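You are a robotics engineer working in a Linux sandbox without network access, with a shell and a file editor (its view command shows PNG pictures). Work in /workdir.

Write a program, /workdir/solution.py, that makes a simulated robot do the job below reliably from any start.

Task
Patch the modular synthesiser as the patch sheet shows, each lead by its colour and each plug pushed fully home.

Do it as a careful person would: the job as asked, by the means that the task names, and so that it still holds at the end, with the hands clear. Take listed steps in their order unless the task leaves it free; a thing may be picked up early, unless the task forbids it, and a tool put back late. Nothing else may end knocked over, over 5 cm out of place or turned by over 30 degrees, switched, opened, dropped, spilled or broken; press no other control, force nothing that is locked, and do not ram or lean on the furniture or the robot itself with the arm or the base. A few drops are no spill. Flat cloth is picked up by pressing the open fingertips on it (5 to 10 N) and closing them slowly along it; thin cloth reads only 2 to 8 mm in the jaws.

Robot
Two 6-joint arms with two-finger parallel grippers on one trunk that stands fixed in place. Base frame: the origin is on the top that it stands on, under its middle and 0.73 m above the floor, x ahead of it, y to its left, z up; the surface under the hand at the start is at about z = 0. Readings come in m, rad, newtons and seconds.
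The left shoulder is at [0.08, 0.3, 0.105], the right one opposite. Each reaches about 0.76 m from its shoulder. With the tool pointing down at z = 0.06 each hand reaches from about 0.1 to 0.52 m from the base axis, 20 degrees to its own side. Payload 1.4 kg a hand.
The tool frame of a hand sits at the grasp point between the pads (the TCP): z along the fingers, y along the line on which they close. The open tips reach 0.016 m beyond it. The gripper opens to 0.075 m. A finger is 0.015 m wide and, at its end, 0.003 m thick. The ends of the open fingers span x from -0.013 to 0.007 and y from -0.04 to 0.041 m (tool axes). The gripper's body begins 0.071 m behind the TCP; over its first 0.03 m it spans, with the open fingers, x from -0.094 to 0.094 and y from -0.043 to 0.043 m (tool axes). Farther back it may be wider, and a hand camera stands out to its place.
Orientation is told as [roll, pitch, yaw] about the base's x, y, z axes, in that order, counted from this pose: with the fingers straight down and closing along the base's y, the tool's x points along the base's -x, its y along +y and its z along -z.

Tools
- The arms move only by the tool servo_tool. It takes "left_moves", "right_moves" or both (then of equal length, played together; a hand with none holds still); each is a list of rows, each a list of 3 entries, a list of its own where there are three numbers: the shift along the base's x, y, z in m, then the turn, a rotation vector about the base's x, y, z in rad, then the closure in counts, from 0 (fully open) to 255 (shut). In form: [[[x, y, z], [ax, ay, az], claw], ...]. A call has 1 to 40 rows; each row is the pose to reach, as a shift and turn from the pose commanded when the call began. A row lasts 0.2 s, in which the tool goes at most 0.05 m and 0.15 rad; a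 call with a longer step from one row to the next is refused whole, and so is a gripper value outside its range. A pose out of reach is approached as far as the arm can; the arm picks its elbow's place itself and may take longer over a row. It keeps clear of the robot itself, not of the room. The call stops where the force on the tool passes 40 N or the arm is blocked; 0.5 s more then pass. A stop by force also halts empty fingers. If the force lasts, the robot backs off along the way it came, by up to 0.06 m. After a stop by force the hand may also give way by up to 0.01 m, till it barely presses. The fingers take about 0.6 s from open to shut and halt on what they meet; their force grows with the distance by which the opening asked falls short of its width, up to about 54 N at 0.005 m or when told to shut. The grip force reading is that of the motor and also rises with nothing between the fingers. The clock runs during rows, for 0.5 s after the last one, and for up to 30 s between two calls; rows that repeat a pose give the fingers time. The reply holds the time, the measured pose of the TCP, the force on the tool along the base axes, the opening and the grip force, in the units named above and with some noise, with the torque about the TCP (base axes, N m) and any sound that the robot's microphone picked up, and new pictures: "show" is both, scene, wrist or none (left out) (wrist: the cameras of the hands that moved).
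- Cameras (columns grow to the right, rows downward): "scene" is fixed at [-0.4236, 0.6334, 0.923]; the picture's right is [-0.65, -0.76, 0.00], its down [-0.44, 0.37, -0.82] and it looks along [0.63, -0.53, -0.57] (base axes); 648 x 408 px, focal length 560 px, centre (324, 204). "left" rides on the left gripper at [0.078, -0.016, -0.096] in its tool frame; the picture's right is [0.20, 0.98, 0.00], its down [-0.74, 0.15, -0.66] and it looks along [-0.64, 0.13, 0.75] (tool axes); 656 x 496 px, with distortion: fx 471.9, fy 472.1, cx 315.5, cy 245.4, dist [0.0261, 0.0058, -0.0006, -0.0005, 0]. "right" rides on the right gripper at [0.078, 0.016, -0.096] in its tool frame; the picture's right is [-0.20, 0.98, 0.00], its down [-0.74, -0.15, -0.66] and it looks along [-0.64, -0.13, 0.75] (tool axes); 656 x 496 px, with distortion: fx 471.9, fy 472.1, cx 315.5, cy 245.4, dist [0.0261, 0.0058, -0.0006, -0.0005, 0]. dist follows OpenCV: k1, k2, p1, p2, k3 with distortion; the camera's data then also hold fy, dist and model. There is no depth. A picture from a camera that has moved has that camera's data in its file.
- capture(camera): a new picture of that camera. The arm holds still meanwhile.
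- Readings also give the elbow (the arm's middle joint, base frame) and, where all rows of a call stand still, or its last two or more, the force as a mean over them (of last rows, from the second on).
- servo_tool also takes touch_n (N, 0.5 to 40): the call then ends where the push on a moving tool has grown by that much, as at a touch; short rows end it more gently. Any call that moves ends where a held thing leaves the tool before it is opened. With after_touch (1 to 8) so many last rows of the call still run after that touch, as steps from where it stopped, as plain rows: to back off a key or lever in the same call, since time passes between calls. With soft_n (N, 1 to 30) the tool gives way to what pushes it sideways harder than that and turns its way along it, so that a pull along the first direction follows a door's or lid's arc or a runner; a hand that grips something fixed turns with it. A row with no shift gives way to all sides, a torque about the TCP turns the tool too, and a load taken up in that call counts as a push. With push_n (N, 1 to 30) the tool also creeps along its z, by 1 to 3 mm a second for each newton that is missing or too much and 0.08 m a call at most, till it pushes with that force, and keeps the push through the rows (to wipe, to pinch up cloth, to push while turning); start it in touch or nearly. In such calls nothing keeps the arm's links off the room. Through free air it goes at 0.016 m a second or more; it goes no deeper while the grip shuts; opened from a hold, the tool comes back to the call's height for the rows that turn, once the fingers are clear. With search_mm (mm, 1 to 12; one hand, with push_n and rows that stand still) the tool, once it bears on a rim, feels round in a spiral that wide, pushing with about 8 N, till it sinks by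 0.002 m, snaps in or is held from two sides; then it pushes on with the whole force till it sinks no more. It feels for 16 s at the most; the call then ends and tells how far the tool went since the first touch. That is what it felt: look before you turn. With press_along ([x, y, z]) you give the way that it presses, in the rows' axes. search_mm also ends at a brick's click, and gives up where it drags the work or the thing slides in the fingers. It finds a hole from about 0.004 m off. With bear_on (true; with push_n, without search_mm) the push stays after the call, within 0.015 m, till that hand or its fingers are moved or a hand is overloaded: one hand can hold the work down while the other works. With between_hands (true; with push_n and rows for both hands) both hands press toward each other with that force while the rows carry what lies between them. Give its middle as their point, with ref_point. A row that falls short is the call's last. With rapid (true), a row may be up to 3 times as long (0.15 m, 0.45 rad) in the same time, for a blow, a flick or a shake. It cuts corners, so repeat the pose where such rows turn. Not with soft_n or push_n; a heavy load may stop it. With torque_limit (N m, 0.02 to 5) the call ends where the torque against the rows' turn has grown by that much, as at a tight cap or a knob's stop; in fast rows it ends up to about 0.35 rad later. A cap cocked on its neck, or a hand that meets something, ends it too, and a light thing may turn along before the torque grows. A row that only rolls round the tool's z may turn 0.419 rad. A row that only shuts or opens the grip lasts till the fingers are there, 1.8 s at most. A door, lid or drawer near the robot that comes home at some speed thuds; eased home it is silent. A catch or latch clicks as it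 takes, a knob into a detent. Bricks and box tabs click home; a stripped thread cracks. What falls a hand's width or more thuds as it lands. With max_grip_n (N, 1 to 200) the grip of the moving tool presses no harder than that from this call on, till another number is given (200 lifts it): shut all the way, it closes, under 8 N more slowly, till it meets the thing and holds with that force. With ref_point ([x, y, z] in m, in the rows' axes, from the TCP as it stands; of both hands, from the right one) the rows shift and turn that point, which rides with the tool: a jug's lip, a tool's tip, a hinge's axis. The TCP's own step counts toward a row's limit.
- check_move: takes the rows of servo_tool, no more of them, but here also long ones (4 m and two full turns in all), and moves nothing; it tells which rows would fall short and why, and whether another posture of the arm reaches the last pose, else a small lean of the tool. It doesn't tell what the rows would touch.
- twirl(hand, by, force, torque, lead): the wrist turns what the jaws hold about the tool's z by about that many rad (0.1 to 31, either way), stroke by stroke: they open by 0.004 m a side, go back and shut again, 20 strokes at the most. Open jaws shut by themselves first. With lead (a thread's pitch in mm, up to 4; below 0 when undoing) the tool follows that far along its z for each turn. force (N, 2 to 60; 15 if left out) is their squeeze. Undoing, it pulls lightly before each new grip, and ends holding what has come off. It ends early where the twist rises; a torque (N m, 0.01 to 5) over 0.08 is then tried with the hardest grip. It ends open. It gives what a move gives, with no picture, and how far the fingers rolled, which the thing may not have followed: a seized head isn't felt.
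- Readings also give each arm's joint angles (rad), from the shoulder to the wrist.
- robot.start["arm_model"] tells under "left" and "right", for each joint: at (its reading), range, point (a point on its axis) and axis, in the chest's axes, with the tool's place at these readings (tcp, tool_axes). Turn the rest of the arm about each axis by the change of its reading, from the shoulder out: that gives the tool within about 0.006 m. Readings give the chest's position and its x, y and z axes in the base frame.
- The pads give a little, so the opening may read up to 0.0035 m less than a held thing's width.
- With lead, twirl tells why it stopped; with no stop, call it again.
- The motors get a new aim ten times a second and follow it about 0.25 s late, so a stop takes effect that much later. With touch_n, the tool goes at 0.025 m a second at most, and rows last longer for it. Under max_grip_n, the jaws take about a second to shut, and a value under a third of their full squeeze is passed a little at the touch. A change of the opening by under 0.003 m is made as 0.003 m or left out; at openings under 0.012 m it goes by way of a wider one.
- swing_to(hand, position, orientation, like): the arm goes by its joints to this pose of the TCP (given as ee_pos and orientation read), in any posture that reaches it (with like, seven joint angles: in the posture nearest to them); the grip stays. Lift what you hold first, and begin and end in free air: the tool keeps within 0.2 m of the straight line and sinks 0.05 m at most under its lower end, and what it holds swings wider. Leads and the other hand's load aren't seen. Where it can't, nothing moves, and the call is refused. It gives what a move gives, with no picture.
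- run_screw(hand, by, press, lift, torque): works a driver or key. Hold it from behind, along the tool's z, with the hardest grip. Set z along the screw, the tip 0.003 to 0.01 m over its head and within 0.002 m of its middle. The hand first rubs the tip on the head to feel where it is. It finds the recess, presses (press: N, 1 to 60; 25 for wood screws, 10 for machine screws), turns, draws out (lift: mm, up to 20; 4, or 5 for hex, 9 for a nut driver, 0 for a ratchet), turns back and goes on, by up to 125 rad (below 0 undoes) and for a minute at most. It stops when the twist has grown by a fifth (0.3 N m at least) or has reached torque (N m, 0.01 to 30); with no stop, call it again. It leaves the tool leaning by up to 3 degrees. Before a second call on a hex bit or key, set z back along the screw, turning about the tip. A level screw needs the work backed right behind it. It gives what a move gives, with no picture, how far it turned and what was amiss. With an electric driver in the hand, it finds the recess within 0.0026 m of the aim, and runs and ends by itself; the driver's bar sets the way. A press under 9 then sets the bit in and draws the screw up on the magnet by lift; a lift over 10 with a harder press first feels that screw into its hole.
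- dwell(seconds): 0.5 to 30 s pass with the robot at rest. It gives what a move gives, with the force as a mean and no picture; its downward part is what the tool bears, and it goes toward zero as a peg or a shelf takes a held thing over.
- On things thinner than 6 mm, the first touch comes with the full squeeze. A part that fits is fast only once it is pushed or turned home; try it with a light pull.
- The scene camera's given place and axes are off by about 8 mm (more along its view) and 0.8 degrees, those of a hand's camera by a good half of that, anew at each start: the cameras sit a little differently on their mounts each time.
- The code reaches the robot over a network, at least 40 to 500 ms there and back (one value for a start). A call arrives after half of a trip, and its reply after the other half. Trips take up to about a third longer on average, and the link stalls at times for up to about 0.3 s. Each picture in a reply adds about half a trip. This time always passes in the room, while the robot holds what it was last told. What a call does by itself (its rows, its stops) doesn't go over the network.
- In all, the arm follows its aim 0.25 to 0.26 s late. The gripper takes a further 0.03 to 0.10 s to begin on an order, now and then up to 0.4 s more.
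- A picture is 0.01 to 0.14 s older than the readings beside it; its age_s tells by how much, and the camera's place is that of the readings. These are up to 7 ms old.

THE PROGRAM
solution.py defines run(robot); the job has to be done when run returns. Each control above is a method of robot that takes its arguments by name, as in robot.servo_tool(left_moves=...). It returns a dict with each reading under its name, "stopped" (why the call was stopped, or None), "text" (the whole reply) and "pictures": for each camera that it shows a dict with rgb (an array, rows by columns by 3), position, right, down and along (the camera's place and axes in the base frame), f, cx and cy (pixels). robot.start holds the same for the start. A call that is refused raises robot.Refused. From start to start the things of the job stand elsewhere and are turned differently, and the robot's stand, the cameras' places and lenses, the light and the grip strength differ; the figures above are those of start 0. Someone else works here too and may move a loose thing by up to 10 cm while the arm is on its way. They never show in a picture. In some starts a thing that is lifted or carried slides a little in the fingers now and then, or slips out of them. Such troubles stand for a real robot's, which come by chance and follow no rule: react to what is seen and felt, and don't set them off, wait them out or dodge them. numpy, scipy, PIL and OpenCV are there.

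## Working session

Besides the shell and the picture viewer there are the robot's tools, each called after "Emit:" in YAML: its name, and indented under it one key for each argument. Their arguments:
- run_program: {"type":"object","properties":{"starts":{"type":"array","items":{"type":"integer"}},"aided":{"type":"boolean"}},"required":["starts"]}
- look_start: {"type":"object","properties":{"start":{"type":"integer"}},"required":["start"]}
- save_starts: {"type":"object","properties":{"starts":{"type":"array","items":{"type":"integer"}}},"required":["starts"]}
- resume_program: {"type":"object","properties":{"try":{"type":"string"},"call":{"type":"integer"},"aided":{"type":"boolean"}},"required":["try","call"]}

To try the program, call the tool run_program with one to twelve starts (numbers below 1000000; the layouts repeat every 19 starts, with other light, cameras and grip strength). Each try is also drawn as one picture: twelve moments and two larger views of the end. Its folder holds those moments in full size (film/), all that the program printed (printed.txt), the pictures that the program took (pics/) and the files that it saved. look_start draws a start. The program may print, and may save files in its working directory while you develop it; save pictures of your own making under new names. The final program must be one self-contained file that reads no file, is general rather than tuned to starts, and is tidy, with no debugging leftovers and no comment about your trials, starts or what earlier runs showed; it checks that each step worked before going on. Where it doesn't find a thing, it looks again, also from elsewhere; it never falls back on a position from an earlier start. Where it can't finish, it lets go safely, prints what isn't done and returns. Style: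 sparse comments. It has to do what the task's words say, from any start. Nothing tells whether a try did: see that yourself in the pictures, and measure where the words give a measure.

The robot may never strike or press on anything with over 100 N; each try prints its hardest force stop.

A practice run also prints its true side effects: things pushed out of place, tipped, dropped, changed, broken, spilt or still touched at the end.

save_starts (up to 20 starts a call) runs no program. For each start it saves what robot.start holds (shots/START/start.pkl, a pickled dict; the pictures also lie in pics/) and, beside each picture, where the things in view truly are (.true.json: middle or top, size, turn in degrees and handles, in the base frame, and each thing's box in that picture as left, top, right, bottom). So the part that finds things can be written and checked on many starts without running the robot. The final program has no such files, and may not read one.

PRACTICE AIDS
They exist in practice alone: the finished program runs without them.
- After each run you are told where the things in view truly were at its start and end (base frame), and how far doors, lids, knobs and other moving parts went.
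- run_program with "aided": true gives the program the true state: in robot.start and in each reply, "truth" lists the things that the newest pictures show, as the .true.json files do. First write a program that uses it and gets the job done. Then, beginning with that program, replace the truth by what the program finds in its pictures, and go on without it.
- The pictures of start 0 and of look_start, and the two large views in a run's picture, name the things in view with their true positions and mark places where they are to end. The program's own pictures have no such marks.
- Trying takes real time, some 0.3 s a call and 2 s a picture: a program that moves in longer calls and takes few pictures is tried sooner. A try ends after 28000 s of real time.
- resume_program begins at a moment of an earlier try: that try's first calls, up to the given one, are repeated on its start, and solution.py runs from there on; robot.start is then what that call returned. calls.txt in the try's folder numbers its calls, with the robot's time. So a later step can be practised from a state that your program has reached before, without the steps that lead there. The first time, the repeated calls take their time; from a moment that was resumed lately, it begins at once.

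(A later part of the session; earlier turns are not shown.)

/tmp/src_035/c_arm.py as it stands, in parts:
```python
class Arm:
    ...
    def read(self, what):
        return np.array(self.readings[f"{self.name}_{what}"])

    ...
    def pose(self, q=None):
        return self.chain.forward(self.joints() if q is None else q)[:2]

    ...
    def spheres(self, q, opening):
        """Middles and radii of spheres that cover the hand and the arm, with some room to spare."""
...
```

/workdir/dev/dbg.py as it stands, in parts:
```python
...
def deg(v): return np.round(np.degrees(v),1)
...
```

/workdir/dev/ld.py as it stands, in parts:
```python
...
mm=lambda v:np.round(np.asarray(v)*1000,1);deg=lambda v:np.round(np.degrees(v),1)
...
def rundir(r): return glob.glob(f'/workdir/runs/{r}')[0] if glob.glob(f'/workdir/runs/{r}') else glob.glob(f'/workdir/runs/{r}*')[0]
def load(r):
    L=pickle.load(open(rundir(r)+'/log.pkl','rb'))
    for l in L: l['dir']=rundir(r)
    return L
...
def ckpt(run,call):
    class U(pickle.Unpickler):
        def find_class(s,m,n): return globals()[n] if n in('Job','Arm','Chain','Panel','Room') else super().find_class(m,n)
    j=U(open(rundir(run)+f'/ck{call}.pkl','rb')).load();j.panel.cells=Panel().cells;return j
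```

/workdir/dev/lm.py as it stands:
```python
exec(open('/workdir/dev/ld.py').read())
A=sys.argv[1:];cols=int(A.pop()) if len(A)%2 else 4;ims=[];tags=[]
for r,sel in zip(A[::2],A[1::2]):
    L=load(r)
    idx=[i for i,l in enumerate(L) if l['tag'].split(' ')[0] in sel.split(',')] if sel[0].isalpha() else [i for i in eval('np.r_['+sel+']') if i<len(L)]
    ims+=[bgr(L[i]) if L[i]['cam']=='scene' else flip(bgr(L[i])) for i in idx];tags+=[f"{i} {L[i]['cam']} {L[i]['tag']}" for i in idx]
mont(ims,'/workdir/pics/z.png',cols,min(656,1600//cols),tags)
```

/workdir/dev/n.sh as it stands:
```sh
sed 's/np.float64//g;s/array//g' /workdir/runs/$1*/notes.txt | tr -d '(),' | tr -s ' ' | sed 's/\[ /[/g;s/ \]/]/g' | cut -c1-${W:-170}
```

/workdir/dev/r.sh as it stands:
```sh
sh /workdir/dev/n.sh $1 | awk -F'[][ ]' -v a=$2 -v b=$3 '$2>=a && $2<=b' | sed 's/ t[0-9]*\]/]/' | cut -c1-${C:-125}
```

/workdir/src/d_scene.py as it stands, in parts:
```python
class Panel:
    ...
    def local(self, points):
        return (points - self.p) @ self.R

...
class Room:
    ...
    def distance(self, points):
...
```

Emit:
run_program:
  starts: [43,72,65,63,67,68]

```text
start 43: the program ran to its end; ended at 1111 s after 656 calls; force stops 0; side effects: none; picture: runs/036_start43/film.png
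truly, at the start (base frame, m): red patch lead middle [0.392, 0.388, 0.005]; red patch plug middle [0.421, 0.291, 0.006], turned -153.0 degrees; red patch plug middle [0.451, 0.303, 0.006], turned -156.0 degrees; yellow patch lead middle [0.55, -0.411, 0.003]; yellow patch plug middle [0.501, -0.321, 0.006], turned -164.0 degrees; yellow patch plug middle [0.541, -0.309, 0.006], turned -164.0 degrees; blue patch lead middle [0.431, -0.412, 0.003]; blue patch plug middle [0.406, -0.313, 0.006], turned -178.0 degrees; blue patch plug middle [0.448, -0.311, 0.006], turned -178.0 degrees; green patch lead middle [0.376, 0.329, 0.006]; green patch plug middle [0.33, 0.236, 0.006], turned 164.0 degrees; green patch plug middle [0.374, 0.227, 0.006], turned 169.0 degrees; orange patch lead middle [0.353, -0.389, 0.003]; orange patch plug middle [0.332, -0.289, 0.006], turned 180.0 degrees; orange patch plug middle [0.374, -0.289, 0.006], turned -180.0 degrees; purple patch lead middle [0.508, 0.389, 0.003]
truly, at the end (base frame, m): red patch lead middle [0.283, 0.03, 0.091]; red patch plug middle [0.241, 0.1, 0.063], turned 125.0 degrees; yellow patch lead middle [0.277, -0.008, 0.086]; yellow patch plug middle [0.208, 0.046, 0.063], turned -134.0 degrees; yellow patch plug middle [0.252, -0.055, 0.063], turned -90.0 degrees; blue patch lead middle [0.219, -0.124, 0.085]; green patch lead middle [0.256, -0.072, 0.09]; green patch plug middle [0.211, -0.006, 0.063], turned 112.0 degrees; orange patch lead middle [0.237, -0.158, 0.083]; orange patch plug middle [0.182, -0.112, 0.063], turned -109.0 degrees; orange patch plug middle [0.259, -0.159, 0.063], turned -26.0 degrees; purple patch lead middle [0.229, -0.032, 0.107]; purple patch plug middle [0.171, 0.043, 0.063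], turned 84.0 degrees; cooler swing button middle [0.277, -0.669, 0.03], slid to -0.0 (shut 0.0, open 0.001); cooler cool button middle [0.248, -0.7, 0.03], slid to -0.0 (shut 0.0, open 0.001); cooler speed button middle [0.218, -0.731, 0.03], slid to -0.0 (shut 0.0, open 0.001)
truly, parts that move: cooler swing button slides from 0 (shut) to 1 (open) mm: -0 at the start, -0 to -0 on the way, -0 at the end; cooler cool button slides from 0 (shut) to 1 (open) mm: -0 at the start, -0 to -0 on the way, -0 at the end; cooler speed button slides from 0 (shut) to 1 (open) mm: -0 at the start, -0 to -0 on the way, -0 at the end
12 seated; 3 fails

start 72: the program ran to its end; ended at 1421 s after 892 calls; force stops 0; side effects: none; picture: runs/036_start72/film.png
truly, at the start (base frame, m): red patch lead middle [0.455, 0.444, 0.004]; red patch plug middle [0.452, 0.347, 0.006], turned -12.0 degrees; red patch plug middle [0.472, 0.348, 0.008], turned 19.0 degrees; yellow patch lead middle [0.532, -0.352, 0.003]; yellow patch plug middle [0.495, -0.256, 0.006], turned -170.0 degrees; yellow patch plug middle [0.536, -0.249, 0.006], turned -170.0 degrees; blue patch lead middle [0.422, -0.342, 0.003]; blue patch plug middle [0.407, -0.241, 0.006], turned 177.0 degrees; blue patch plug middle [0.448, -0.243, 0.006], turned 177.0 degrees; green patch lead middle [0.355, 0.423, 0.003]; green patch plug middle [0.328, 0.325, 0.006], turned 176.0 degrees; green patch plug middle [0.368, 0.321, 0.006], turned 179.0 degrees; orange patch lead middle [0.331, -0.382, 0.003]; orange patch plug middle [0.32, -0.28, 0.006], turned 173.0 degrees; orange patch plug middle [0.361, -0.285, 0.006], turned 175.0 degrees; purple patch lead middle [0.539, 0.398,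 0.003]
truly, at the end (base frame, m): red patch lead middle [0.294, 0.084, 0.078]; red patch plug middle [0.246, 0.042, 0.063], turned -151.0 degrees; red patch plug middle [0.256, 0.146, 0.063], turned -55.0 degrees; yellow patch lead middle [0.275, 0.036, 0.095]; yellow patch plug middle [0.214, 0.098, 0.063], turned -170.0 degrees; yellow patch plug middle [0.241, -0.009, 0.063], turned -77.0 degrees; blue patch lead middle [0.269, -0.028, 0.1]; blue patch plug middle [0.236, -0.061, 0.063], turned -125.0 degrees; blue patch plug middle [0.204, -0.006, 0.063], turned -145.0 degrees; green patch lead middle [0.226, -0.026, 0.086]; green patch plug middle [0.194, -0.109, 0.063], turned 64.0 degrees; green patch plug middle [0.209, 0.046, 0.063], turned 66.0 degrees; orange patch lead middle [0.234, -0.049, 0.108]; orange patch plug middle [0.231, -0.113, 0.063], turned -33.0 degrees; orange patch plug middle [0.162, -0.054, 0.063], turned -133.0 degrees; purple patch lead middle [0.225, 0.017, 0.113]
12 seated; 6 fails

start 65: the program ran to its end; ended at 1051 s after 588 calls; force stops 0; side effects: none; picture: runs/036_start65/film.png
truly, at the start (base frame, m): red patch lead middle [0.584, 0.445, 0.005]; red patch plug middle [0.565, 0.344, 0.006], turned 179.0 degrees; red patch plug middle [0.608, 0.345, 0.006], turned -177.0 degrees; yellow patch lead middle [0.703, -0.379, 0.003]; yellow patch plug middle [0.665, -0.283, 0.006], turned -170.0 degrees; yellow patch plug middle [0.707, -0.276, 0.006], turned -170.0 degrees; blue patch lead middle [0.587, -0.363, 0.003]; blue patch plug middle [0.583, -0.261, 0.006], turned 171.0 degrees; blue patch plug middle [0.625, -0.267, 0.006], turned 171.0 degrees; green patch lead middle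 [0.548, 0.423, 0.003]; green patch plug middle [0.483, 0.343, 0.006], turned 153.0 degrees; green patch plug middle [0.521, 0.324, 0.006], turned 152.0 degrees; orange patch lead middle [0.473, -0.345, 0.003]; orange patch plug middle [0.489, -0.244, 0.006], turned 159.0 degrees; orange patch plug middle [0.528, -0.258, 0.006], turned 159.0 degrees; purple patch lead middle [0.66, 0.441, 0.003]
truly, at the end (base frame, m): red patch lead middle [0.43, 0.085, 0.119]; red patch plug middle [0.382, 0.053, 0.063], turned 92.0 degrees; red patch plug middle [0.395, 0.156, 0.063], turned 126.0 degrees; yellow patch lead middle [0.38, 0.021, 0.11]; yellow patch plug middle [0.352, 0.109, 0.064], turned 139.0 degrees; blue patch lead middle [0.399, -0.032, 0.13]; blue patch plug middle [0.339, 0.006, 0.063], turned -180.0 degrees; green patch lead middle [0.366, -0.011, 0.086]; green patch plug middle [0.345, 0.058, 0.063], turned -59.0 degrees; green patch plug middle [0.326, -0.097, 0.063], turned 123.0 degrees; orange patch lead middle [0.327, -0.076, 0.16]; orange patch plug middle [0.363, -0.102, 0.063], turned 8.0 degrees; orange patch plug middle [0.296, -0.041, 0.063], turned -110.0 degrees; purple patch lead middle [0.358, 0.032, 0.124]; purple patch plug middle [0.315, 0.113, 0.063], turned 127.0 degrees; purple patch plug middle [0.333, -0.046, 0.063], turned 162.0 degrees
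12 seated; 0 fails

start 63: the program ran to its end; ended at 1305 s after 750 calls; force stops 0; side effects: none; picture: runs/036_start63/film.png
truly, at the start (base frame, m): red patch lead middle [0.572, 0.397, 0.003]; red patch plug middle [0.557, 0.296, 0.006], turned -176.0 degrees; red patch plug middle [0.599, 0.299, 0.006], turned -176.0 degrees; yellow patch lead middle [0.691, -0.406, 0.003]; yellow patch plug middle [0.645, -0.315, 0.006], turned -165.0 degrees; yellow patch plug middle [0.685, -0.304, 0.006], turned -165.0 degrees; blue patch lead middle [0.583, -0.387, 0.003]; blue patch plug middle [0.555, -0.288, 0.006], turned -176.0 degrees; blue patch plug middle [0.597, -0.285, 0.006], turned -176.0 degrees; green patch lead middle [0.511, 0.4, 0.003]; green patch plug middle [0.479, 0.302, 0.006], turned 173.0 degrees; green patch plug middle [0.52, 0.298, 0.006], turned 173.0 degrees; orange patch lead middle [0.503, -0.339, 0.003]; orange patch plug middle [0.482, -0.239, 0.006], turned 180.0 degrees; orange patch plug middle [0.524, -0.239, 0.006], turned -180.0 degrees; purple patch lead middle [0.647, 0.396, 0.003]
truly, at the end (base frame, m): red patch lead middle [0.429, 0.089, 0.116]; red patch plug middle [0.382, 0.141, 0.063], turned 100.0 degrees; red patch plug middle [0.376, 0.037, 0.063], turned -167.0 degrees; yellow patch lead middle [0.343, 0.003, 0.084]; yellow patch plug middle [0.342, 0.091, 0.063], turned -177.0 degrees; yellow patch plug middle [0.373, -0.015, 0.063], turned -86.0 degrees; blue patch lead middle [0.33, -0.075, 0.089]; blue patch plug middle [0.37, -0.067, 0.063], turned -114.0 degrees; blue patch plug middle [0.336, -0.013, 0.063], turned -139.0 degrees; green patch lead middle [0.376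, -0.038, 0.087]; green patch plug middle [0.33, -0.116, 0.063], turned 91.0 degrees; green patch plug middle [0.339, 0.039, 0.063], turned 100.0 degrees; orange patch lead middle [0.346, -0.115, 0.087]; orange patch plug middle [0.296, -0.063, 0.063], turned -109.0 degrees; orange patch plug middle [0.367, -0.119, 0.063], turned -4.0 degrees; purple patch lead middle [0.355, 0.01, 0.111]
truly, parts that move: cooler swing button slides from 0 (shut) to 1 (open) mm: -0 at the start, -0 to -0 on the way, -0 at the end; seventh cooler louvre turns from 0 (shut) to 35 (open) degrees: 0 at the start, 0 to 0 on the way, 0 at the end
12 seated; 0 fails

start 67: the program ran to its end; ended at 1280 s after 780 calls; force stops 0; side effects: none; picture: runs/036_start67/film.png
truly, at the start (base frame, m): red patch lead middle [0.605, 0.411, 0.003]; red patch plug middle [0.577, 0.313, 0.006], turned 176.0 degrees; red patch plug middle [0.619, 0.31, 0.006], turned 176.0 degrees; yellow patch lead middle [0.696, -0.336, 0.003]; yellow patch plug middle [0.668, -0.237, 0.006], turned -176.0 degrees; yellow patch plug middle [0.71, -0.234, 0.006], turned -176.0 degrees; blue patch lead middle [0.549, -0.343, 0.003]; blue patch plug middle [0.569, -0.242, 0.006], turned 157.0 degrees; blue patch plug middle [0.608, -0.259, 0.006], turned 157.0 degrees; green patch lead middle [0.5, 0.404, 0.003]; green patch plug middle [0.477, 0.304, 0.006], turned 179.0 degrees; green patch plug middle [0.519, 0.303, 0.006], turned 179.0 degrees; orange patch lead middle [0.504, -0.37, 0.004]; orange patch plug middle [0.49, -0.266, 0.006], turned 179.0 degrees; orange patch plug middle [0.533, -0.274, 0.006], turned 175.0 degrees; purple patch lead middle [0.671, 0.432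, 0.003]
truly, at the end (base frame, m): red patch lead middle [0.409, 0.074, 0.095]; red patch plug middle [0.394, 0.159, 0.063], turned 133.0 degrees; red patch plug middle [0.39, 0.056, 0.063], turned -112.0 degrees; yellow patch lead middle [0.377, 0.021, 0.098]; yellow patch plug middle [0.388, 0.004, 0.063], turned 81.0 degrees; yellow patch plug middle [0.355, 0.109, 0.063], turned 147.0 degrees; blue patch lead middle [0.403, 0.012, 0.128]; blue patch plug middle [0.351, 0.005, 0.063], turned -94.0 degrees; blue patch plug middle [0.385, -0.048, 0.063], turned -86.0 degrees; green patch lead middle [0.383, -0.013, 0.087]; green patch plug middle [0.353, 0.057, 0.063], turned -63.0 degrees; green patch plug middle [0.346, -0.098, 0.063], turned 101.0 degrees; orange patch lead middle [0.337, -0.104, 0.082]; orange patch plug middle [0.312, -0.045, 0.063], turned 70.0 degrees; orange patch plug middle [0.383, -0.1, 0.063], turned 114.0 degrees; purple patch lead middle [0.324, -0.004, 0.093]
12 seated; 1 fails

start 68: the program ran to its end; ended at 1242 s after 578 calls; force stops 1, the hardest at 40 N; side effects: none; picture: runs/036_start68/film.png
truly, at the start (base frame, m): red patch lead middle [0.419, 0.455, 0.004]; red patch plug middle [0.402, 0.353, 0.007], turned -177.0 degrees; red patch plug middle [0.439, 0.356, 0.006], turned 180.0 degrees; yellow patch lead middle [0.485, -0.376, 0.003]; yellow patch plug middle [0.503, -0.275, 0.006], turned 158.0 degrees; yellow patch plug middle [0.542, -0.291, 0.006], turned 158.0 degrees; blue patch lead middle [0.413, -0.375, 0.003]; blue patch plug middle [0.415, -0.272, 0.006], turned 167.0 degrees; blue patch plug middle [0.456, -0.282, 0.006], turned 167.0 degrees; green patch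 lead middle [0.368, 0.392, 0.005]; green patch plug middle [0.322, 0.299, 0.006], turned 166.0 degrees; green patch plug middle [0.363, 0.291, 0.006], turned 164.0 degrees; orange patch lead middle [0.332, -0.356, 0.003]; orange patch plug middle [0.32, -0.254, 0.006], turned 175.0 degrees; orange patch plug middle [0.362, -0.258, 0.006], turned 175.0 degrees; purple patch lead middle [0.486, 0.395, 0.003]
truly, at the end (base frame, m): red patch lead middle [0.304, 0.129, 0.078]; red patch plug middle [0.259, 0.06, 0.063], turned 64.0 degrees; red patch plug middle [0.259, 0.164, 0.063], turned 131.0 degrees; yellow patch lead middle [0.289, 0.064, 0.102]; yellow patch plug middle [0.222, 0.112, 0.063], turned -133.0 degrees; yellow patch plug middle [0.259, 0.008, 0.063], turned -73.0 degrees; blue patch lead middle [0.262, -0.036, 0.143]; blue patch plug middle [0.258, -0.044, 0.063], turned -136.0 degrees; blue patch plug middle [0.222, 0.008, 0.063], turned -171.0 degrees; green patch lead middle [0.236, -0.274, 0.013]; green patch plug middle [0.264, -0.382, 0.006], turned -161.0 degrees; green patch plug middle [0.308, -0.241, 0.006], turned 175.0 degrees; orange patch lead middle [0.337, -0.357, 0.003]; orange patch plug middle [0.329, -0.257, 0.006], turned 175.0 degrees; orange patch plug middle [0.362, -0.258, 0.006], turned 175.0 degrees; purple patch lead middle [0.237, 0.177, 0.08]
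Not done: 1 plug(s) of the purple lead.
Not done: 2 plug(s) of the green lead.
Not done: 2 plug(s) of the orange lead.
7 seated; 12 fails
gave up {0: 'red', 5: 'red', 3: 'yellow', 7: 'yellow', 10: 'blue', 8: 'blue', 4: 'purple'}
```

```bash
cd /workdir; F=1 python3 dev/s.py 036 | cut -c1-260
```

```text
== 036_start43 12 seated; 3 fails
140 yellow p47 f H76/1 l <leant 5 N> g10.6 (6,15,82°) W (-2,23,31° s28) I3az31.... @1.1 v-3 v-7 P22 snap OK
181 yellow p59 f f H76/1 l g10.6 (-4,18,66°) W (-6,19,40° s25) <left the tool thud> RS TRAVEL R3 FAIL
206 yellow p67 f f H84/7 H84/6 l staged g10.6 (-1,18,85°) W <left the tool> RS (-15,3,34° s16) R1 FAIL
233 yellow p76 f H68/4 l retreat R1 FAIL
575 orange p182 f f H84/3 l g10.6 (3,11,81°) W (-4,18,33°) I13az80 lostTrue R4 (-4,18,32°) I13az100... stir... @0.2 v-3 lostTrue R0 (-4,19,33°) I13az120... stir.. @0.7 v-4 v-8 P15 snap OK i i i
== 036_start63 12 seated; 0 fails
357 blue p113 f H76/1 l g10.6 (0,16,79°) W (-5,20,34°) I10az-29.... stir.. stir... @0.2 v-4 P31 (-5,20,33°) I10az-9.... stir.. @0.4 v-4 P15 snap OK
598 orange p189 f f f H76/2 H76/2 l staged g10.6 (-2,20,70°) W (-1,17,27°) I13az68.... @1.0 v-1 v-1.. @1.6 v1 v-0.. @0.6 v1 v0.. @0.8 v1 v0 lostFalse (-3,18,41°) I13az90... stir.. @1.4 v-2.. @0.1 v2 v2... @0.9 v-2.. @0.1 v3 v2 lostFalse (-3,19,42°) W (-6,22,33
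== 036_start65 12 seated; 0 fails
537 orange p162 f H76/2 l staged g10.8 (1,15,62°) W (-1,15,59° s19) (-5,20,37°) I13az60...... @0.5 v-4 P15 snap OK i i i
== 036_start67 12 seated; 1 fails
134 yellow p47 f H-60/12 H60/3 l l l l l? staged g0.0 R1 FAIL
367 blue p111 f H60/0 l g10.6 (-0,17,66°) TRAVEL W (-4,22,32°) I10az-29.... @0.9 v-4 P31 pull pull pull pull (-4,21,32°) I10az-9.... stir....... @0.2 v-4 P15 snap OK
548 purple p165 f H60/0 H68/1 H32/0 l l g10.6 (1,12,58°) W (-3,-7,37° s22) (-4,17,34°) I11az18............. lostFalse (-4,17,34°) I11az-1.... stir............ @1.1 v1 v-8 P31 pull pull pull (-5,18,35°) I11az-20... stir........... @2.0 v-3 v-8 P27 snap OK
736 orange p238 f f H84/2 l g10.6 (-1,15,64°) W (-4,18,35° s28) I13az70... @0.6 v-4 P15 snap OK i i i
== 036_start68 7 seated; 12 fails
87 red p35 f f f H68/1 H76/2 H76/1 l? staged g0.0 R2 FAIL
163 yellow p56 f H60/0 l l l l l? shallow g10.5 (-8,9,47° s27) W (-14,10,14° s15) (-13,9,19° s15) (-6,10,38° s14) (-16,9,29° s15) laid R0 FAIL
248 yellow p81 f H76/1 <oor> RS l <oor> RS l <oor> RS l <oor> RS <oor> RS l l? staged g0.0 R0 FAIL
307 green p99 f H60/0 l? staged g0.0 R0 FAIL
341 green p106 f H32/0 l g0.0 R2 FAIL
355 green p110 f H32/1 l g0.0 R0 FAIL
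368 green p114 f H22/2 H46/8 l? staged g0.0 R1 FAIL
383 green p119 R1 FAIL
387 green p120 f H68/7 H68/9 H76/15 <force on 40 N> RS l l l l l? staged g10.5 (-6,18,74°) W <left the tool> RS (-13,-5,51° s22) R2 FAIL
534 purple p165 f9 R2 FAIL
548 purple p172 f9 R1 FAIL
562 purple p179 f9 R0 FAIL
== 036_start72 12 seated; 6 fails
47 red p22 f H76/1 H84/2 l? g0.0 R1 FAIL
62 red p27 f H76/1 l g10.4 (-2,19,82°) W (-5,23,35° s27) I0az30..... @1.4 v-4 P31 (-3,20,32°) I0az9...... stir.... @0.6 v-3 v-8 P15 snap OK
136 red p53 f H76/2 l l l l l? staged g10.7 (8,14,62°) W (-5,26,34°) I5az31..... @1.8 v-0... @0.2 v-0 v-0.. @0.3 v-0 v-0..... @0.2 v0 v-0 lostFalse (-3,24,39°) I5az10.... stir.. @0.8 v-4 v-9 P15 snap OK
263 yellow p97 f H32/0 l l shallow g10.7 (-0,16,58°) W (-5,20,35°) I3az30... @0.9 v-0 v-0.. @0.3 v-0 v-0.. @0.4 v-0 v-0.. @0.7 v-0 v-0 lostFalse (-5,20,32° s26) I3az10..... stir.. @0.9 v1 v1.. @0.1 v-3 v-8 P15 snap OK
367 yellow p136 f f H76/2 H32/0 H76/2 l g10.4 (-4,21,64°) W (-4,20,36° s27) <left the tool> RS TRAVEL R1 FAIL
484 green p170 f H60/0 H76/2 H60/2 <oor> RS <oor> RS l <oor> RS l <oor> RS l <oor> RS l <oor> RS l? g0.0 R3 FAIL
511 green p179 f5 H60/1 H68/1 l retreat R0 FAIL
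531 green p187 f H68/2 retreat R0 FAIL
540 green p190 unplug g10.7 missed <pop> (-1,15,28°) I14az-29..... stir.. @1.1 v-4 P15 snap OK
663 blue p225 f H68/1 l? g0.0 R3 FAIL
825 orange p276 f5 H60/1 l g10.7 (1,15,61°) W (-4,18,32°) I12az19.... @0.0 v2 v2..... @1.1 v-3 v-8 P15 snap OK i i
```

View /workdir/runs/036_start68/film.png

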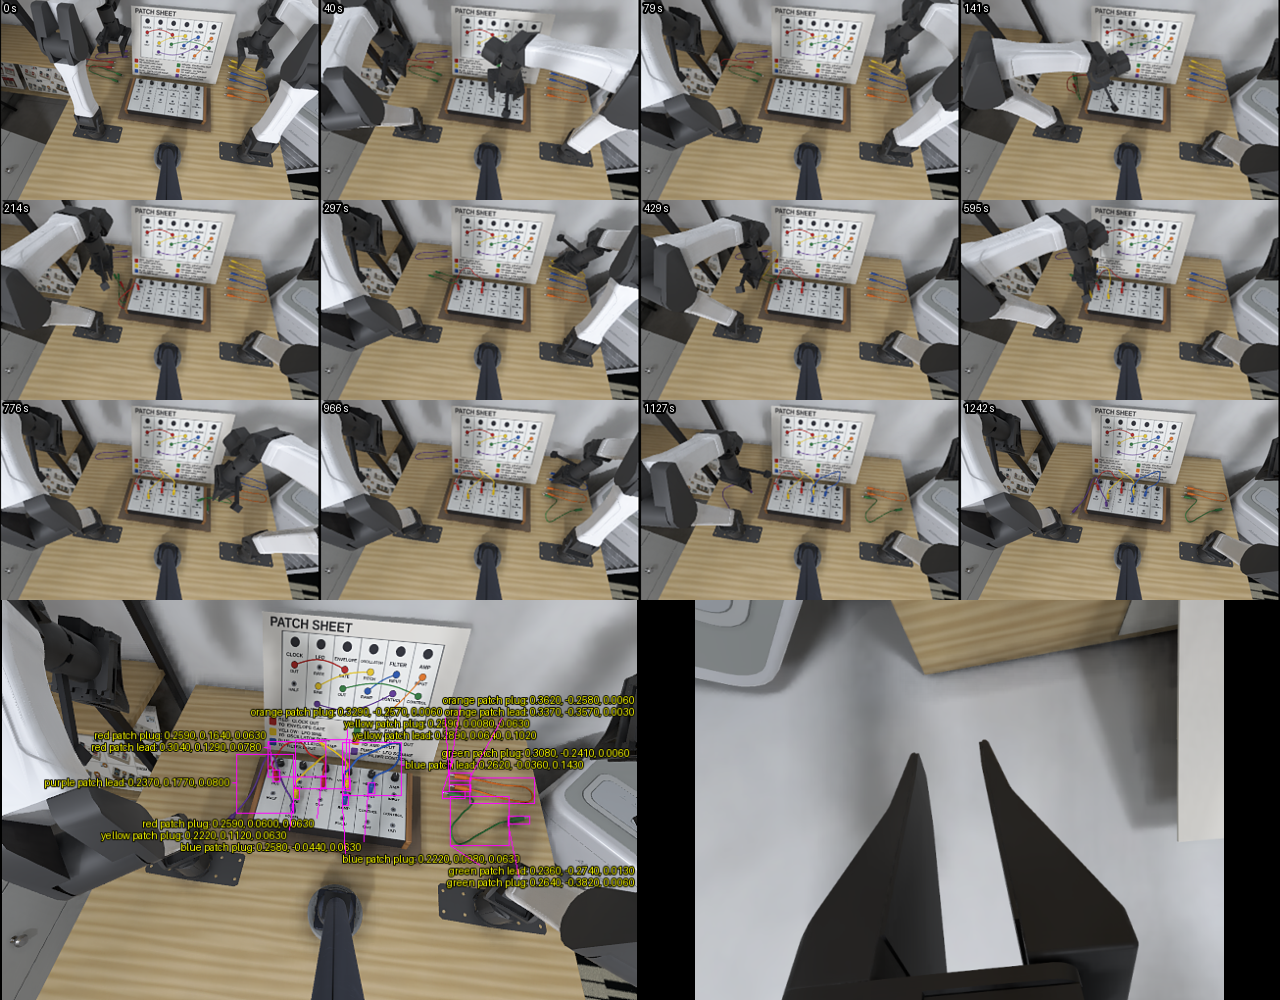

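```bash
cd /workdir; grep -h "calib\|eye\|panel \|table" runs/036_start68/notes.txt | tail -5| cut -c1-170; C=170 sh dev/r.sh 036_start68 35 42;echo; C=170 sh dev/r.sh 036_start68 99 130
```

```text
[15 c31 t46] calib 9.321 1.305
[15 c31 t46] eye 5 [ 77.5  14.9 -96.5] [1.0587 1.0048 0.9423]
[15 c32 t50] calib 6.719 1.252
[15 c32 t50] panel [246.5  31.4  52. ] -1 [ 0.4  0.6 -0.9 -3.2 -1.5 -6.3] [-1.2  1.4 -1.  -0.7 -0.8 -2.6]
[21 c47 t84] table -2 [109. 468. 456.]
[35 c89] find red [250. 271.9 0.] True [] [[341. 166.4 4.9]
[36 c91] find red [341. 166.4 4.9] True [] [[307.8 16.9 5.8]
[37 c93] find red [172.5 115. 5.8] True [[589. 358.7 33.5] 135.4 0.0 [311.4 290.5 9.3] 177.4 0.0] [[578.1 340.8 38.3]]
[38 c95] hover x cost 0.7 68 [0.37 0. -0.93] skew -0 [56.2 262.2 -38.7] [-4.1 2.1 4.] 37.3 0.0
[39 c97] hover x cost 1.527 76 [0.24 -0. -0.97] skew 12 [56.5 259.4 -42.1] [0.2 -2.8 -3.4] 50.0 0.0
[40 c99] hover x cost 1.288 76 [0.24 0.09 -0.97] skew 0 [58.3 256.4 -40.9] [1.7 -3. 1.2] 51.8 0.0
[40 c102] low None [-2.2 1.7 16.5]
[40 c103] staged [319.5 278.5 18.6] [0.1 0.3 4.5] 0.0147
[40 c104] gripped p=[316.8 275.5 31.8] z=[0.29 0.08 -0.95] F=[1.5 0.9 5.2] open=0.0 gf=43.6
[41 c108] refind [-0.3 -1.5 -0.9]
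[41 c108] FAIL real 293.1 cpu 43.82
[41 c108] CHECKPOINT 108 red
[42 c110] find red [309.3 286.7 11.1] True [[322.6 264.6 9.1] 33.5 0.0] []

[99 c309] find green [380.3 290.8 7.4] True [[390. 298.8 10.3] 68.8 0.0 [366.9 322.6 10.9] 69.3 0.0] []
[100 c311] hover x cost 0.4 60 [0.5 0. -0.87] skew 0 [114.5 297.1 -45.6] [1.1 1.1 -4.5] 68.5 0.0
[100 c314] low None [-6.6 -3. 29.2]
[100 c315] staged [368.5 316.3 25.] [-2.1 1. 7.8] 0.0162
[100 c316] gripped p=[360.2 312.2 37.6] z=[0.19 0.41 -0.89] F=[-2.9 1.6 8.1] open=0.0 gf=40.1
[101 c320] refind [0.2 0.2 -1.1]
[101 c320] FAIL real 1000 cpu 127.6
[101 c320] CHECKPOINT 320 green
[102 c322] find green [367.9 323.8 6.4] True [[367.5 325.1 10.1] 85.1 0.0 [392.5 301. 7.6] 56.8 0.0] []
[103 c324] hover x cost 0.7878 68 [0.37 0.09 -0.92] skew -0 [113.2 297.3 -46.2] [0.4 -1.4 -4.3] 67.0 0.0
[104 c326] hover x cost 1.027 68 [0.37 0. -0.93] skew 12 [112.8 298.4 -46.2] [-0.3 1.1 0.] 68.3 0.0
[105 c330] low [2.7 0.9 -3.1] 3.9 0.0 [1.9 -2.5 4.6]
[105 c331] gripped p=[364.8 320. 13.8] z=[0.06 0.39 -0.92] F=[-0.7 -0.5 6.7] open=0.0108 gf=55.7
[105 c337] handed True [11. -238.8 32.3]
[105 c341] OK real 1081 cpu 132.3
[105 c341] CHECKPOINT 341 green
[106 c344] find green [250.9 -209.3 0.] True [[241.5 -113.8 58.5] 112.1 0.0 [228.9 -167.9 40.2] 155.7 -55.0] []
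[107 c346] hover x cost 0.2739 32 [0.04 0.15 -0.99] skew -0 [-8.7 -189.3 -21.2] [3.7 8.6 -9.4] 170.5 -52.7
[108 c350] low [-4.4 4.7 3.2] -2.6 -39.5 [0.4 0.5 4.4]
[108 c351] gripped p=[231.4 -162.6 42.1] z=[-0.01 0.16 -0.99] F=[-1.5 0.4 1.3] open=0.0 gf=42.9
[109 c355] refind [-0.3 1.5 -0.7]
[109 c355] FAIL real 1118 cpu 138.1
[109 c355] CHECKPOINT 355 green
[110 c357] find green [237.6 -155.9 24.6] True [[229.9 -162.1 37.1] 163.1 -57.6] [[279.4 -50.1 5.8]
[111 c359] hover x cost 0.7245 32 [-0.04 0.23 -0.97] skew 0 [-10.4 -187.3 -20.6] [2.9 6.1 -5.7] 177.7 -60.2
[112 c363] low [-3.8 0.8 4.3] -3.9 -27.2 [0.6 -0.1 1.9]
[112 c364] gripped p=[230.6 -160. 41.4] z=[0.02 0.23 -0.97] F=[-0.8 -0.5 0.2] open=0.0 gf=43.1
[113 c368] refind [-0.4 0.3 -0.6]
[113 c368] FAIL real 1173 cpu 149.6
[113 c368] CHECKPOINT 368 green
[114 c370] find green [236.3 -154.1 24.6] True [[232.3 -156.6 28.5] 163.1 -59.8 [236.8 -120.9 77.4] -114.8 38.6] [[303.1 -148.7 5.8]]
[115 c372] hover x cost 1.964 22 [-0.71 0.29 -0.65] skew 4.6 [-3. -188.3 -31.8] [8.2 -0.1 -8.4] 176.4 -21.7
[116 c374] hover x cost 7.736 46 [0.32 0.39 -0.86] skew -20.8 [-6. -184.8 -30.5] [-3. 3.5 1.3] -167.4 0.0
[116 c377] low None [2.5 -5.6 17.1]
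[116 c378] staged [238. -133.3 48.2] [1.6 -0.3 4.8] 0.0171
[116 c379] gripped p=[243.7 -151.4 50.1] z=[-0.25 0.52 -0.82] F=[0.2 -1.5 1.4] open=0.0 gf=42.2
[117 c383] refind [0.2 0.5 -0.6]
[117 c383] FAIL real 1228 cpu 164.1
[117 c383] CHECKPOINT 383 green
[119 c387] refind [-0.6 -0.2 -0.8]
[119 c387] FAIL real 1261 cpu 184.2
[119 c387] CHECKPOINT 387 green
[120 c389] find green [237.5 -153.3 21.5] True [[233.5 -154.9 27.2] -166.1 0.0] [[300.7 -81.1 5.8]
[121 c391] hover x cost 7.181 68 [0.36 0.26 -0.9] skew -31.7 [-7.1 -183.2 -27.] [2.5 3.6 -2.2] -175.3 -41.8
[122 c393] hover x cost 8.86 68 [-0.38 0.37 -0.85] skew 18.1 [-4.7 -185.3 -30.4] [2.4 -2.1 -3.3] -162.5 0.0
[123 c395] hover x cost 15 76 [0.21 0.5 -0.84] skew -20.6 [-5.8 -184.7 -30.3] [-1.1 0.6 0.1] -168.3 0.0
[123 c398] said stopped in row 6 right hand: the force on the tool passed its limit at 40 N the readings are from after the stop; the commanded pose is now the measu
[123 c398] RESYNC 13.2 [-0.7 0.2 0.4]
[124 c399] low [-3. 9.8 3.3] 1.5 0.0 [-0.7 0.2 0.4]
[125 c402] low [-0.9 11.2 1.8] 3.9 0.0 [1.8 -8.1 5.9]
[126 c405] low [-1. 11.8 3.6] 2.7 0.0 [-0.8 -9.8 8.]
[127 c408] low [-4.8 13.1 1.3] 4.5 0.0 [0. -9.9 7.3]
[127 c410] low None [-5.3 -10.8 6.6]
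[127 c411] staged [229.4 -152.9 15.7] [-1.5 -0.9 0.5] 0.0156
[127 c412] gripped p=[233.5 -155.9 27.6] z=[-0.24 0.23 -0.94] F=[-2.4 -1.2 0.9] open=0.0105 gf=55.9
[128 c414] hold [-6.4 -0.7 17.6] [73.7 -0.1] 30.5 [1. 1. 1. 0. 0.] 0.0105 
[129 c417] wipe 0.045 [12. 20.] 26 found [-1. 0.8 -0.5]
[129 c420] said stopped in row 15 right hand: the held thing left the tool; the commanded pose is now the measured one []
[129 c420] RESYNC 25.1 [0.4 -0.8 -0.1]
[129 c420] wiped [46.8 -14.2 -2.9] 5 [0.4 -0.8 -0.1] 18.1 0.0
[130 c422] hold [-13.3 0.8 -4.8] [50.8 0.8] 21.6 [0. 0. 0. 0. 0.] 0.0 
```

```bash
cd /workdir; python3 dev/lm.py 036_start68 99:119 5
```

```text
(no output)
```

View /workdir/pics/z.png

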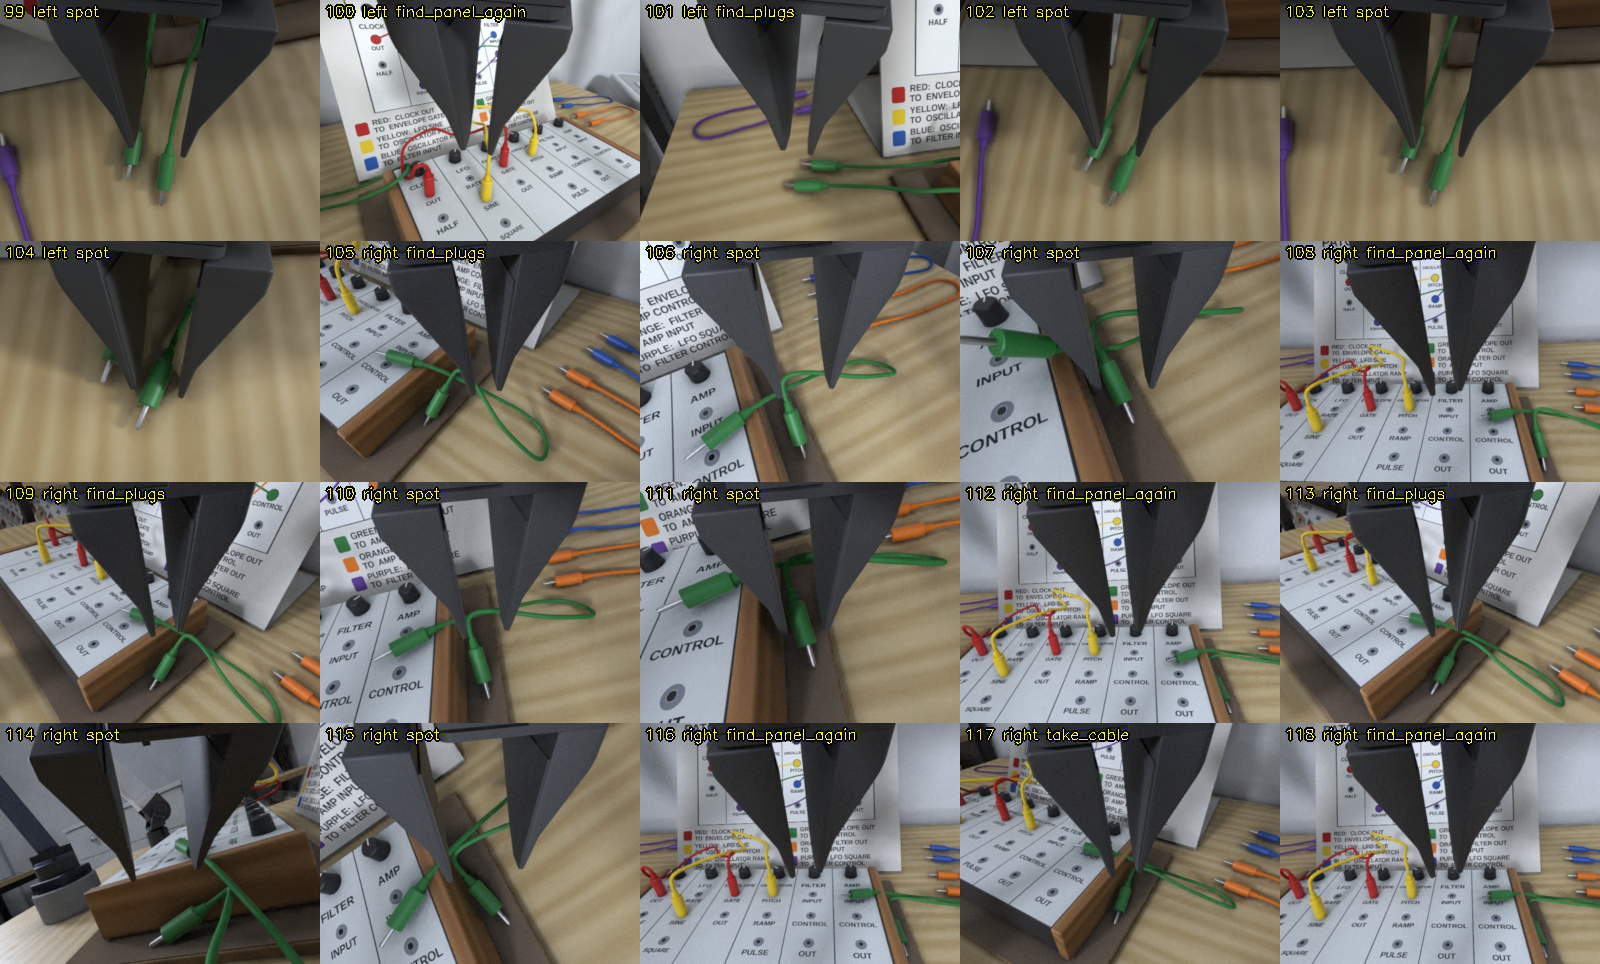

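```bash
cd /workdir; cat > dev/t66.py <<'E'
exec(open('/workdir/dev/ld.py').read())
r=sys.argv[1];M=pickle.load(open(rundir(r)+'/mov.pkl','rb'))
cks=sorted(int(re.findall(r'ck(\d+)',f)[0]) for f in glob.glob(rundir(r)+'/ck*.pkl'))
for c in eval('np.r_['+sys.argv[2]+']'):
    m=[m for m in M if m['call']==c]
    if not m: continue
    m=m[0];j=ckpt(r,max(k for k in cks if k<c));a=j.arms[m['arm']=='right']
    S,R=a.spheres(m['q'],float(sys.argv[3]) if len(sys.argv)>3 else 0.028);d=j.room.distance(S)-R;p,A=a.pose(m['q'])
    print(c,m['by'],mm(p),'aim',mm(a.pose(m['a'])[0]),'F',m['F'],'q',deg(m['q']-a.offsets),*[f"| {mm(d[k])} tool {mm((S[k]-p)@A).round()} pan {mm(j.panel.local(S[k])).round()}" for k in np.argsort(d[:-2])[:2]])
E
python3 dev/t66.py 036_start68 100:105,312:317,396:399;  python3 dev/lm.py 036_start68 35:41,165:179 5
```

```text
100 bring [309.4 282.6  44.9] aim [306.5 283.8  40.1] F [-1.  -0.5  4.3] q [  21.2  -15.6  141.2   48.   103.5 -100.9] | 1.4 tool [-90.  40. -75.] pan [ 22. 147.  47.] | 12.1 tool [-88.  33. -56.] pan [ 22. 156.  29.]
101 creep [309.4 282.4  37. ] aim [304.2 284.9  32.6] F [ 1.2 -2.8  3.1] q [  21.3  -15.2  143.    45.2  103.5 -100.9] | -0.7 tool [-90.  40. -75.] pan [ 21. 147.  39.] | 10.7 tool [-66.  30. -46.] pan [ 33. 176.  16.]
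102 creep [311.7 280.8  29.3] aim [301.7 286.3  12.5] F [-2.2  1.7 16.5] q [  21.3  -15.2  145.3   41.1  103.3 -100.9] | -1.4 tool [-90.  40. -75.] pan [ 22. 147.  32.] | 3.1 tool [-88.  14. -56.] pan [  7. 166.  10.]
103 pick [315.3 276.6  30.8] aim [302.7 280.6  21.7] F [0.1 0.3 4.5] q [  21.4  -15.4  145.2   40.   102.5 -100.3] | -4.4 tool [-90.  40. -75.] pan [ 25. 144.  35.] | 4.2 tool [-77.  14. -51.] pan [ 18. 172.  11.]
104 grip [316.8 275.5  31.8] aim [302.7 280.6  21.7] F [1.5 0.9 5.2] q [  21.3  -15.5  145.    39.9  102.2 -100.4] | -5.0 tool [-90.  40. -75.] pan [ 26. 143.  37.] | 5.4 tool [-77.  14. -51.] pan [ 20. 171.  12.]
312 bring [367.6 310.7  42.1] aim [365.2 316.9  34.2] F [-1.9 -2.1  8.9] q [ 20.6   8.3 125.9  48.3 120.9 -85. ] | 6.9 tool [-88.  14. -56.] pan [ 91. 182.  -4.] | 12.0 tool [-90. -40. -75.] pan [ 36. 190.  11.]
313 creep [369.3 310.5  41.1] aim [362.5 318.8  26. ] F [-2.7 -3.  13.2] q [ 20.3   7.7 126.7  46.8 120.5 -86.1] | 7.2 tool [-88.  14. -56.] pan [ 91. 182.  -4.] | 12.6 tool [-90. -40. -75.] pan [ 37. 191.  10.]
314 creep [370.  310.3  34.7] aim [356.7 323.6   0.9] F [-6.6 -3.  29.2] q [ 19.7   6.6 129.1  43.  119.2 -87.4] | 7.2 tool [-88.  14. -56.] pan [ 90. 182.  -8.] | 12.3 tool [-90. -40. -75.] pan [ 36. 193.   5.]
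315 pick [365.3 310.3  37.3] aim [364.  307.5  25.7] F [-2.1  1.   7.8] q [ 19.8   5.8 129.   44.8 118.6 -87.5] | 5.8 tool [-88.  14. -56.] pan [ 86. 182.  -5.] | 12.4 tool [-90.  40. -75.] pan [105. 163.  12.]
316 grip [360.2 312.2  37.6] aim [364.  307.5  25.7] F [-2.9  1.6  8.1] q [ 19.8   5.7 128.9  46.6 118.6 -87.9] | 7.5 tool [-88.  14. -56.] pan [ 80. 184.  -5.] | 7.7 tool [-90.  40. -75.] pan [100. 164.  12.]
396 bring [ 242.6 -162.8   53. ] aim [ 240.6 -156.2   52.5] F [ 3.3 -5.2  1.5] q [ 12.2  -0.2 129.3  52.8  59.1  22. ] | 2.2 tool [ 6. 16. 16.] pan [  -6. -172.   -4.] | 3.5 tool [-5. 16. 16.] pan [   5. -174.   -6.]
397 creep [ 240.2 -162.3   47.3] aim [ 237.9 -155.5   46.5] F [ 2.2 -5.1  3.3] q [ 13.1  -0.3 130.3  51.5  60.3  23.1] | 1.9 tool [ 6. 16. 16.] pan [  -8. -172.  -10.] | 3.3 tool [-5. 16. 16.] pan [   3. -173.  -12.]
398 creep [ 237.5 -164.    32.6] aim [ 237.5 -164.1   32.6] F [-0.7  0.2  0.4] q [ 13.5   1.1 132.3  48.6  61.6  23.8] | 3.8 tool [ 6. 16. 16.] pan [ -11. -174.  -25.] | 5.2 tool [-5. 16. 16.] pan [   0. -175.  -27.]
```

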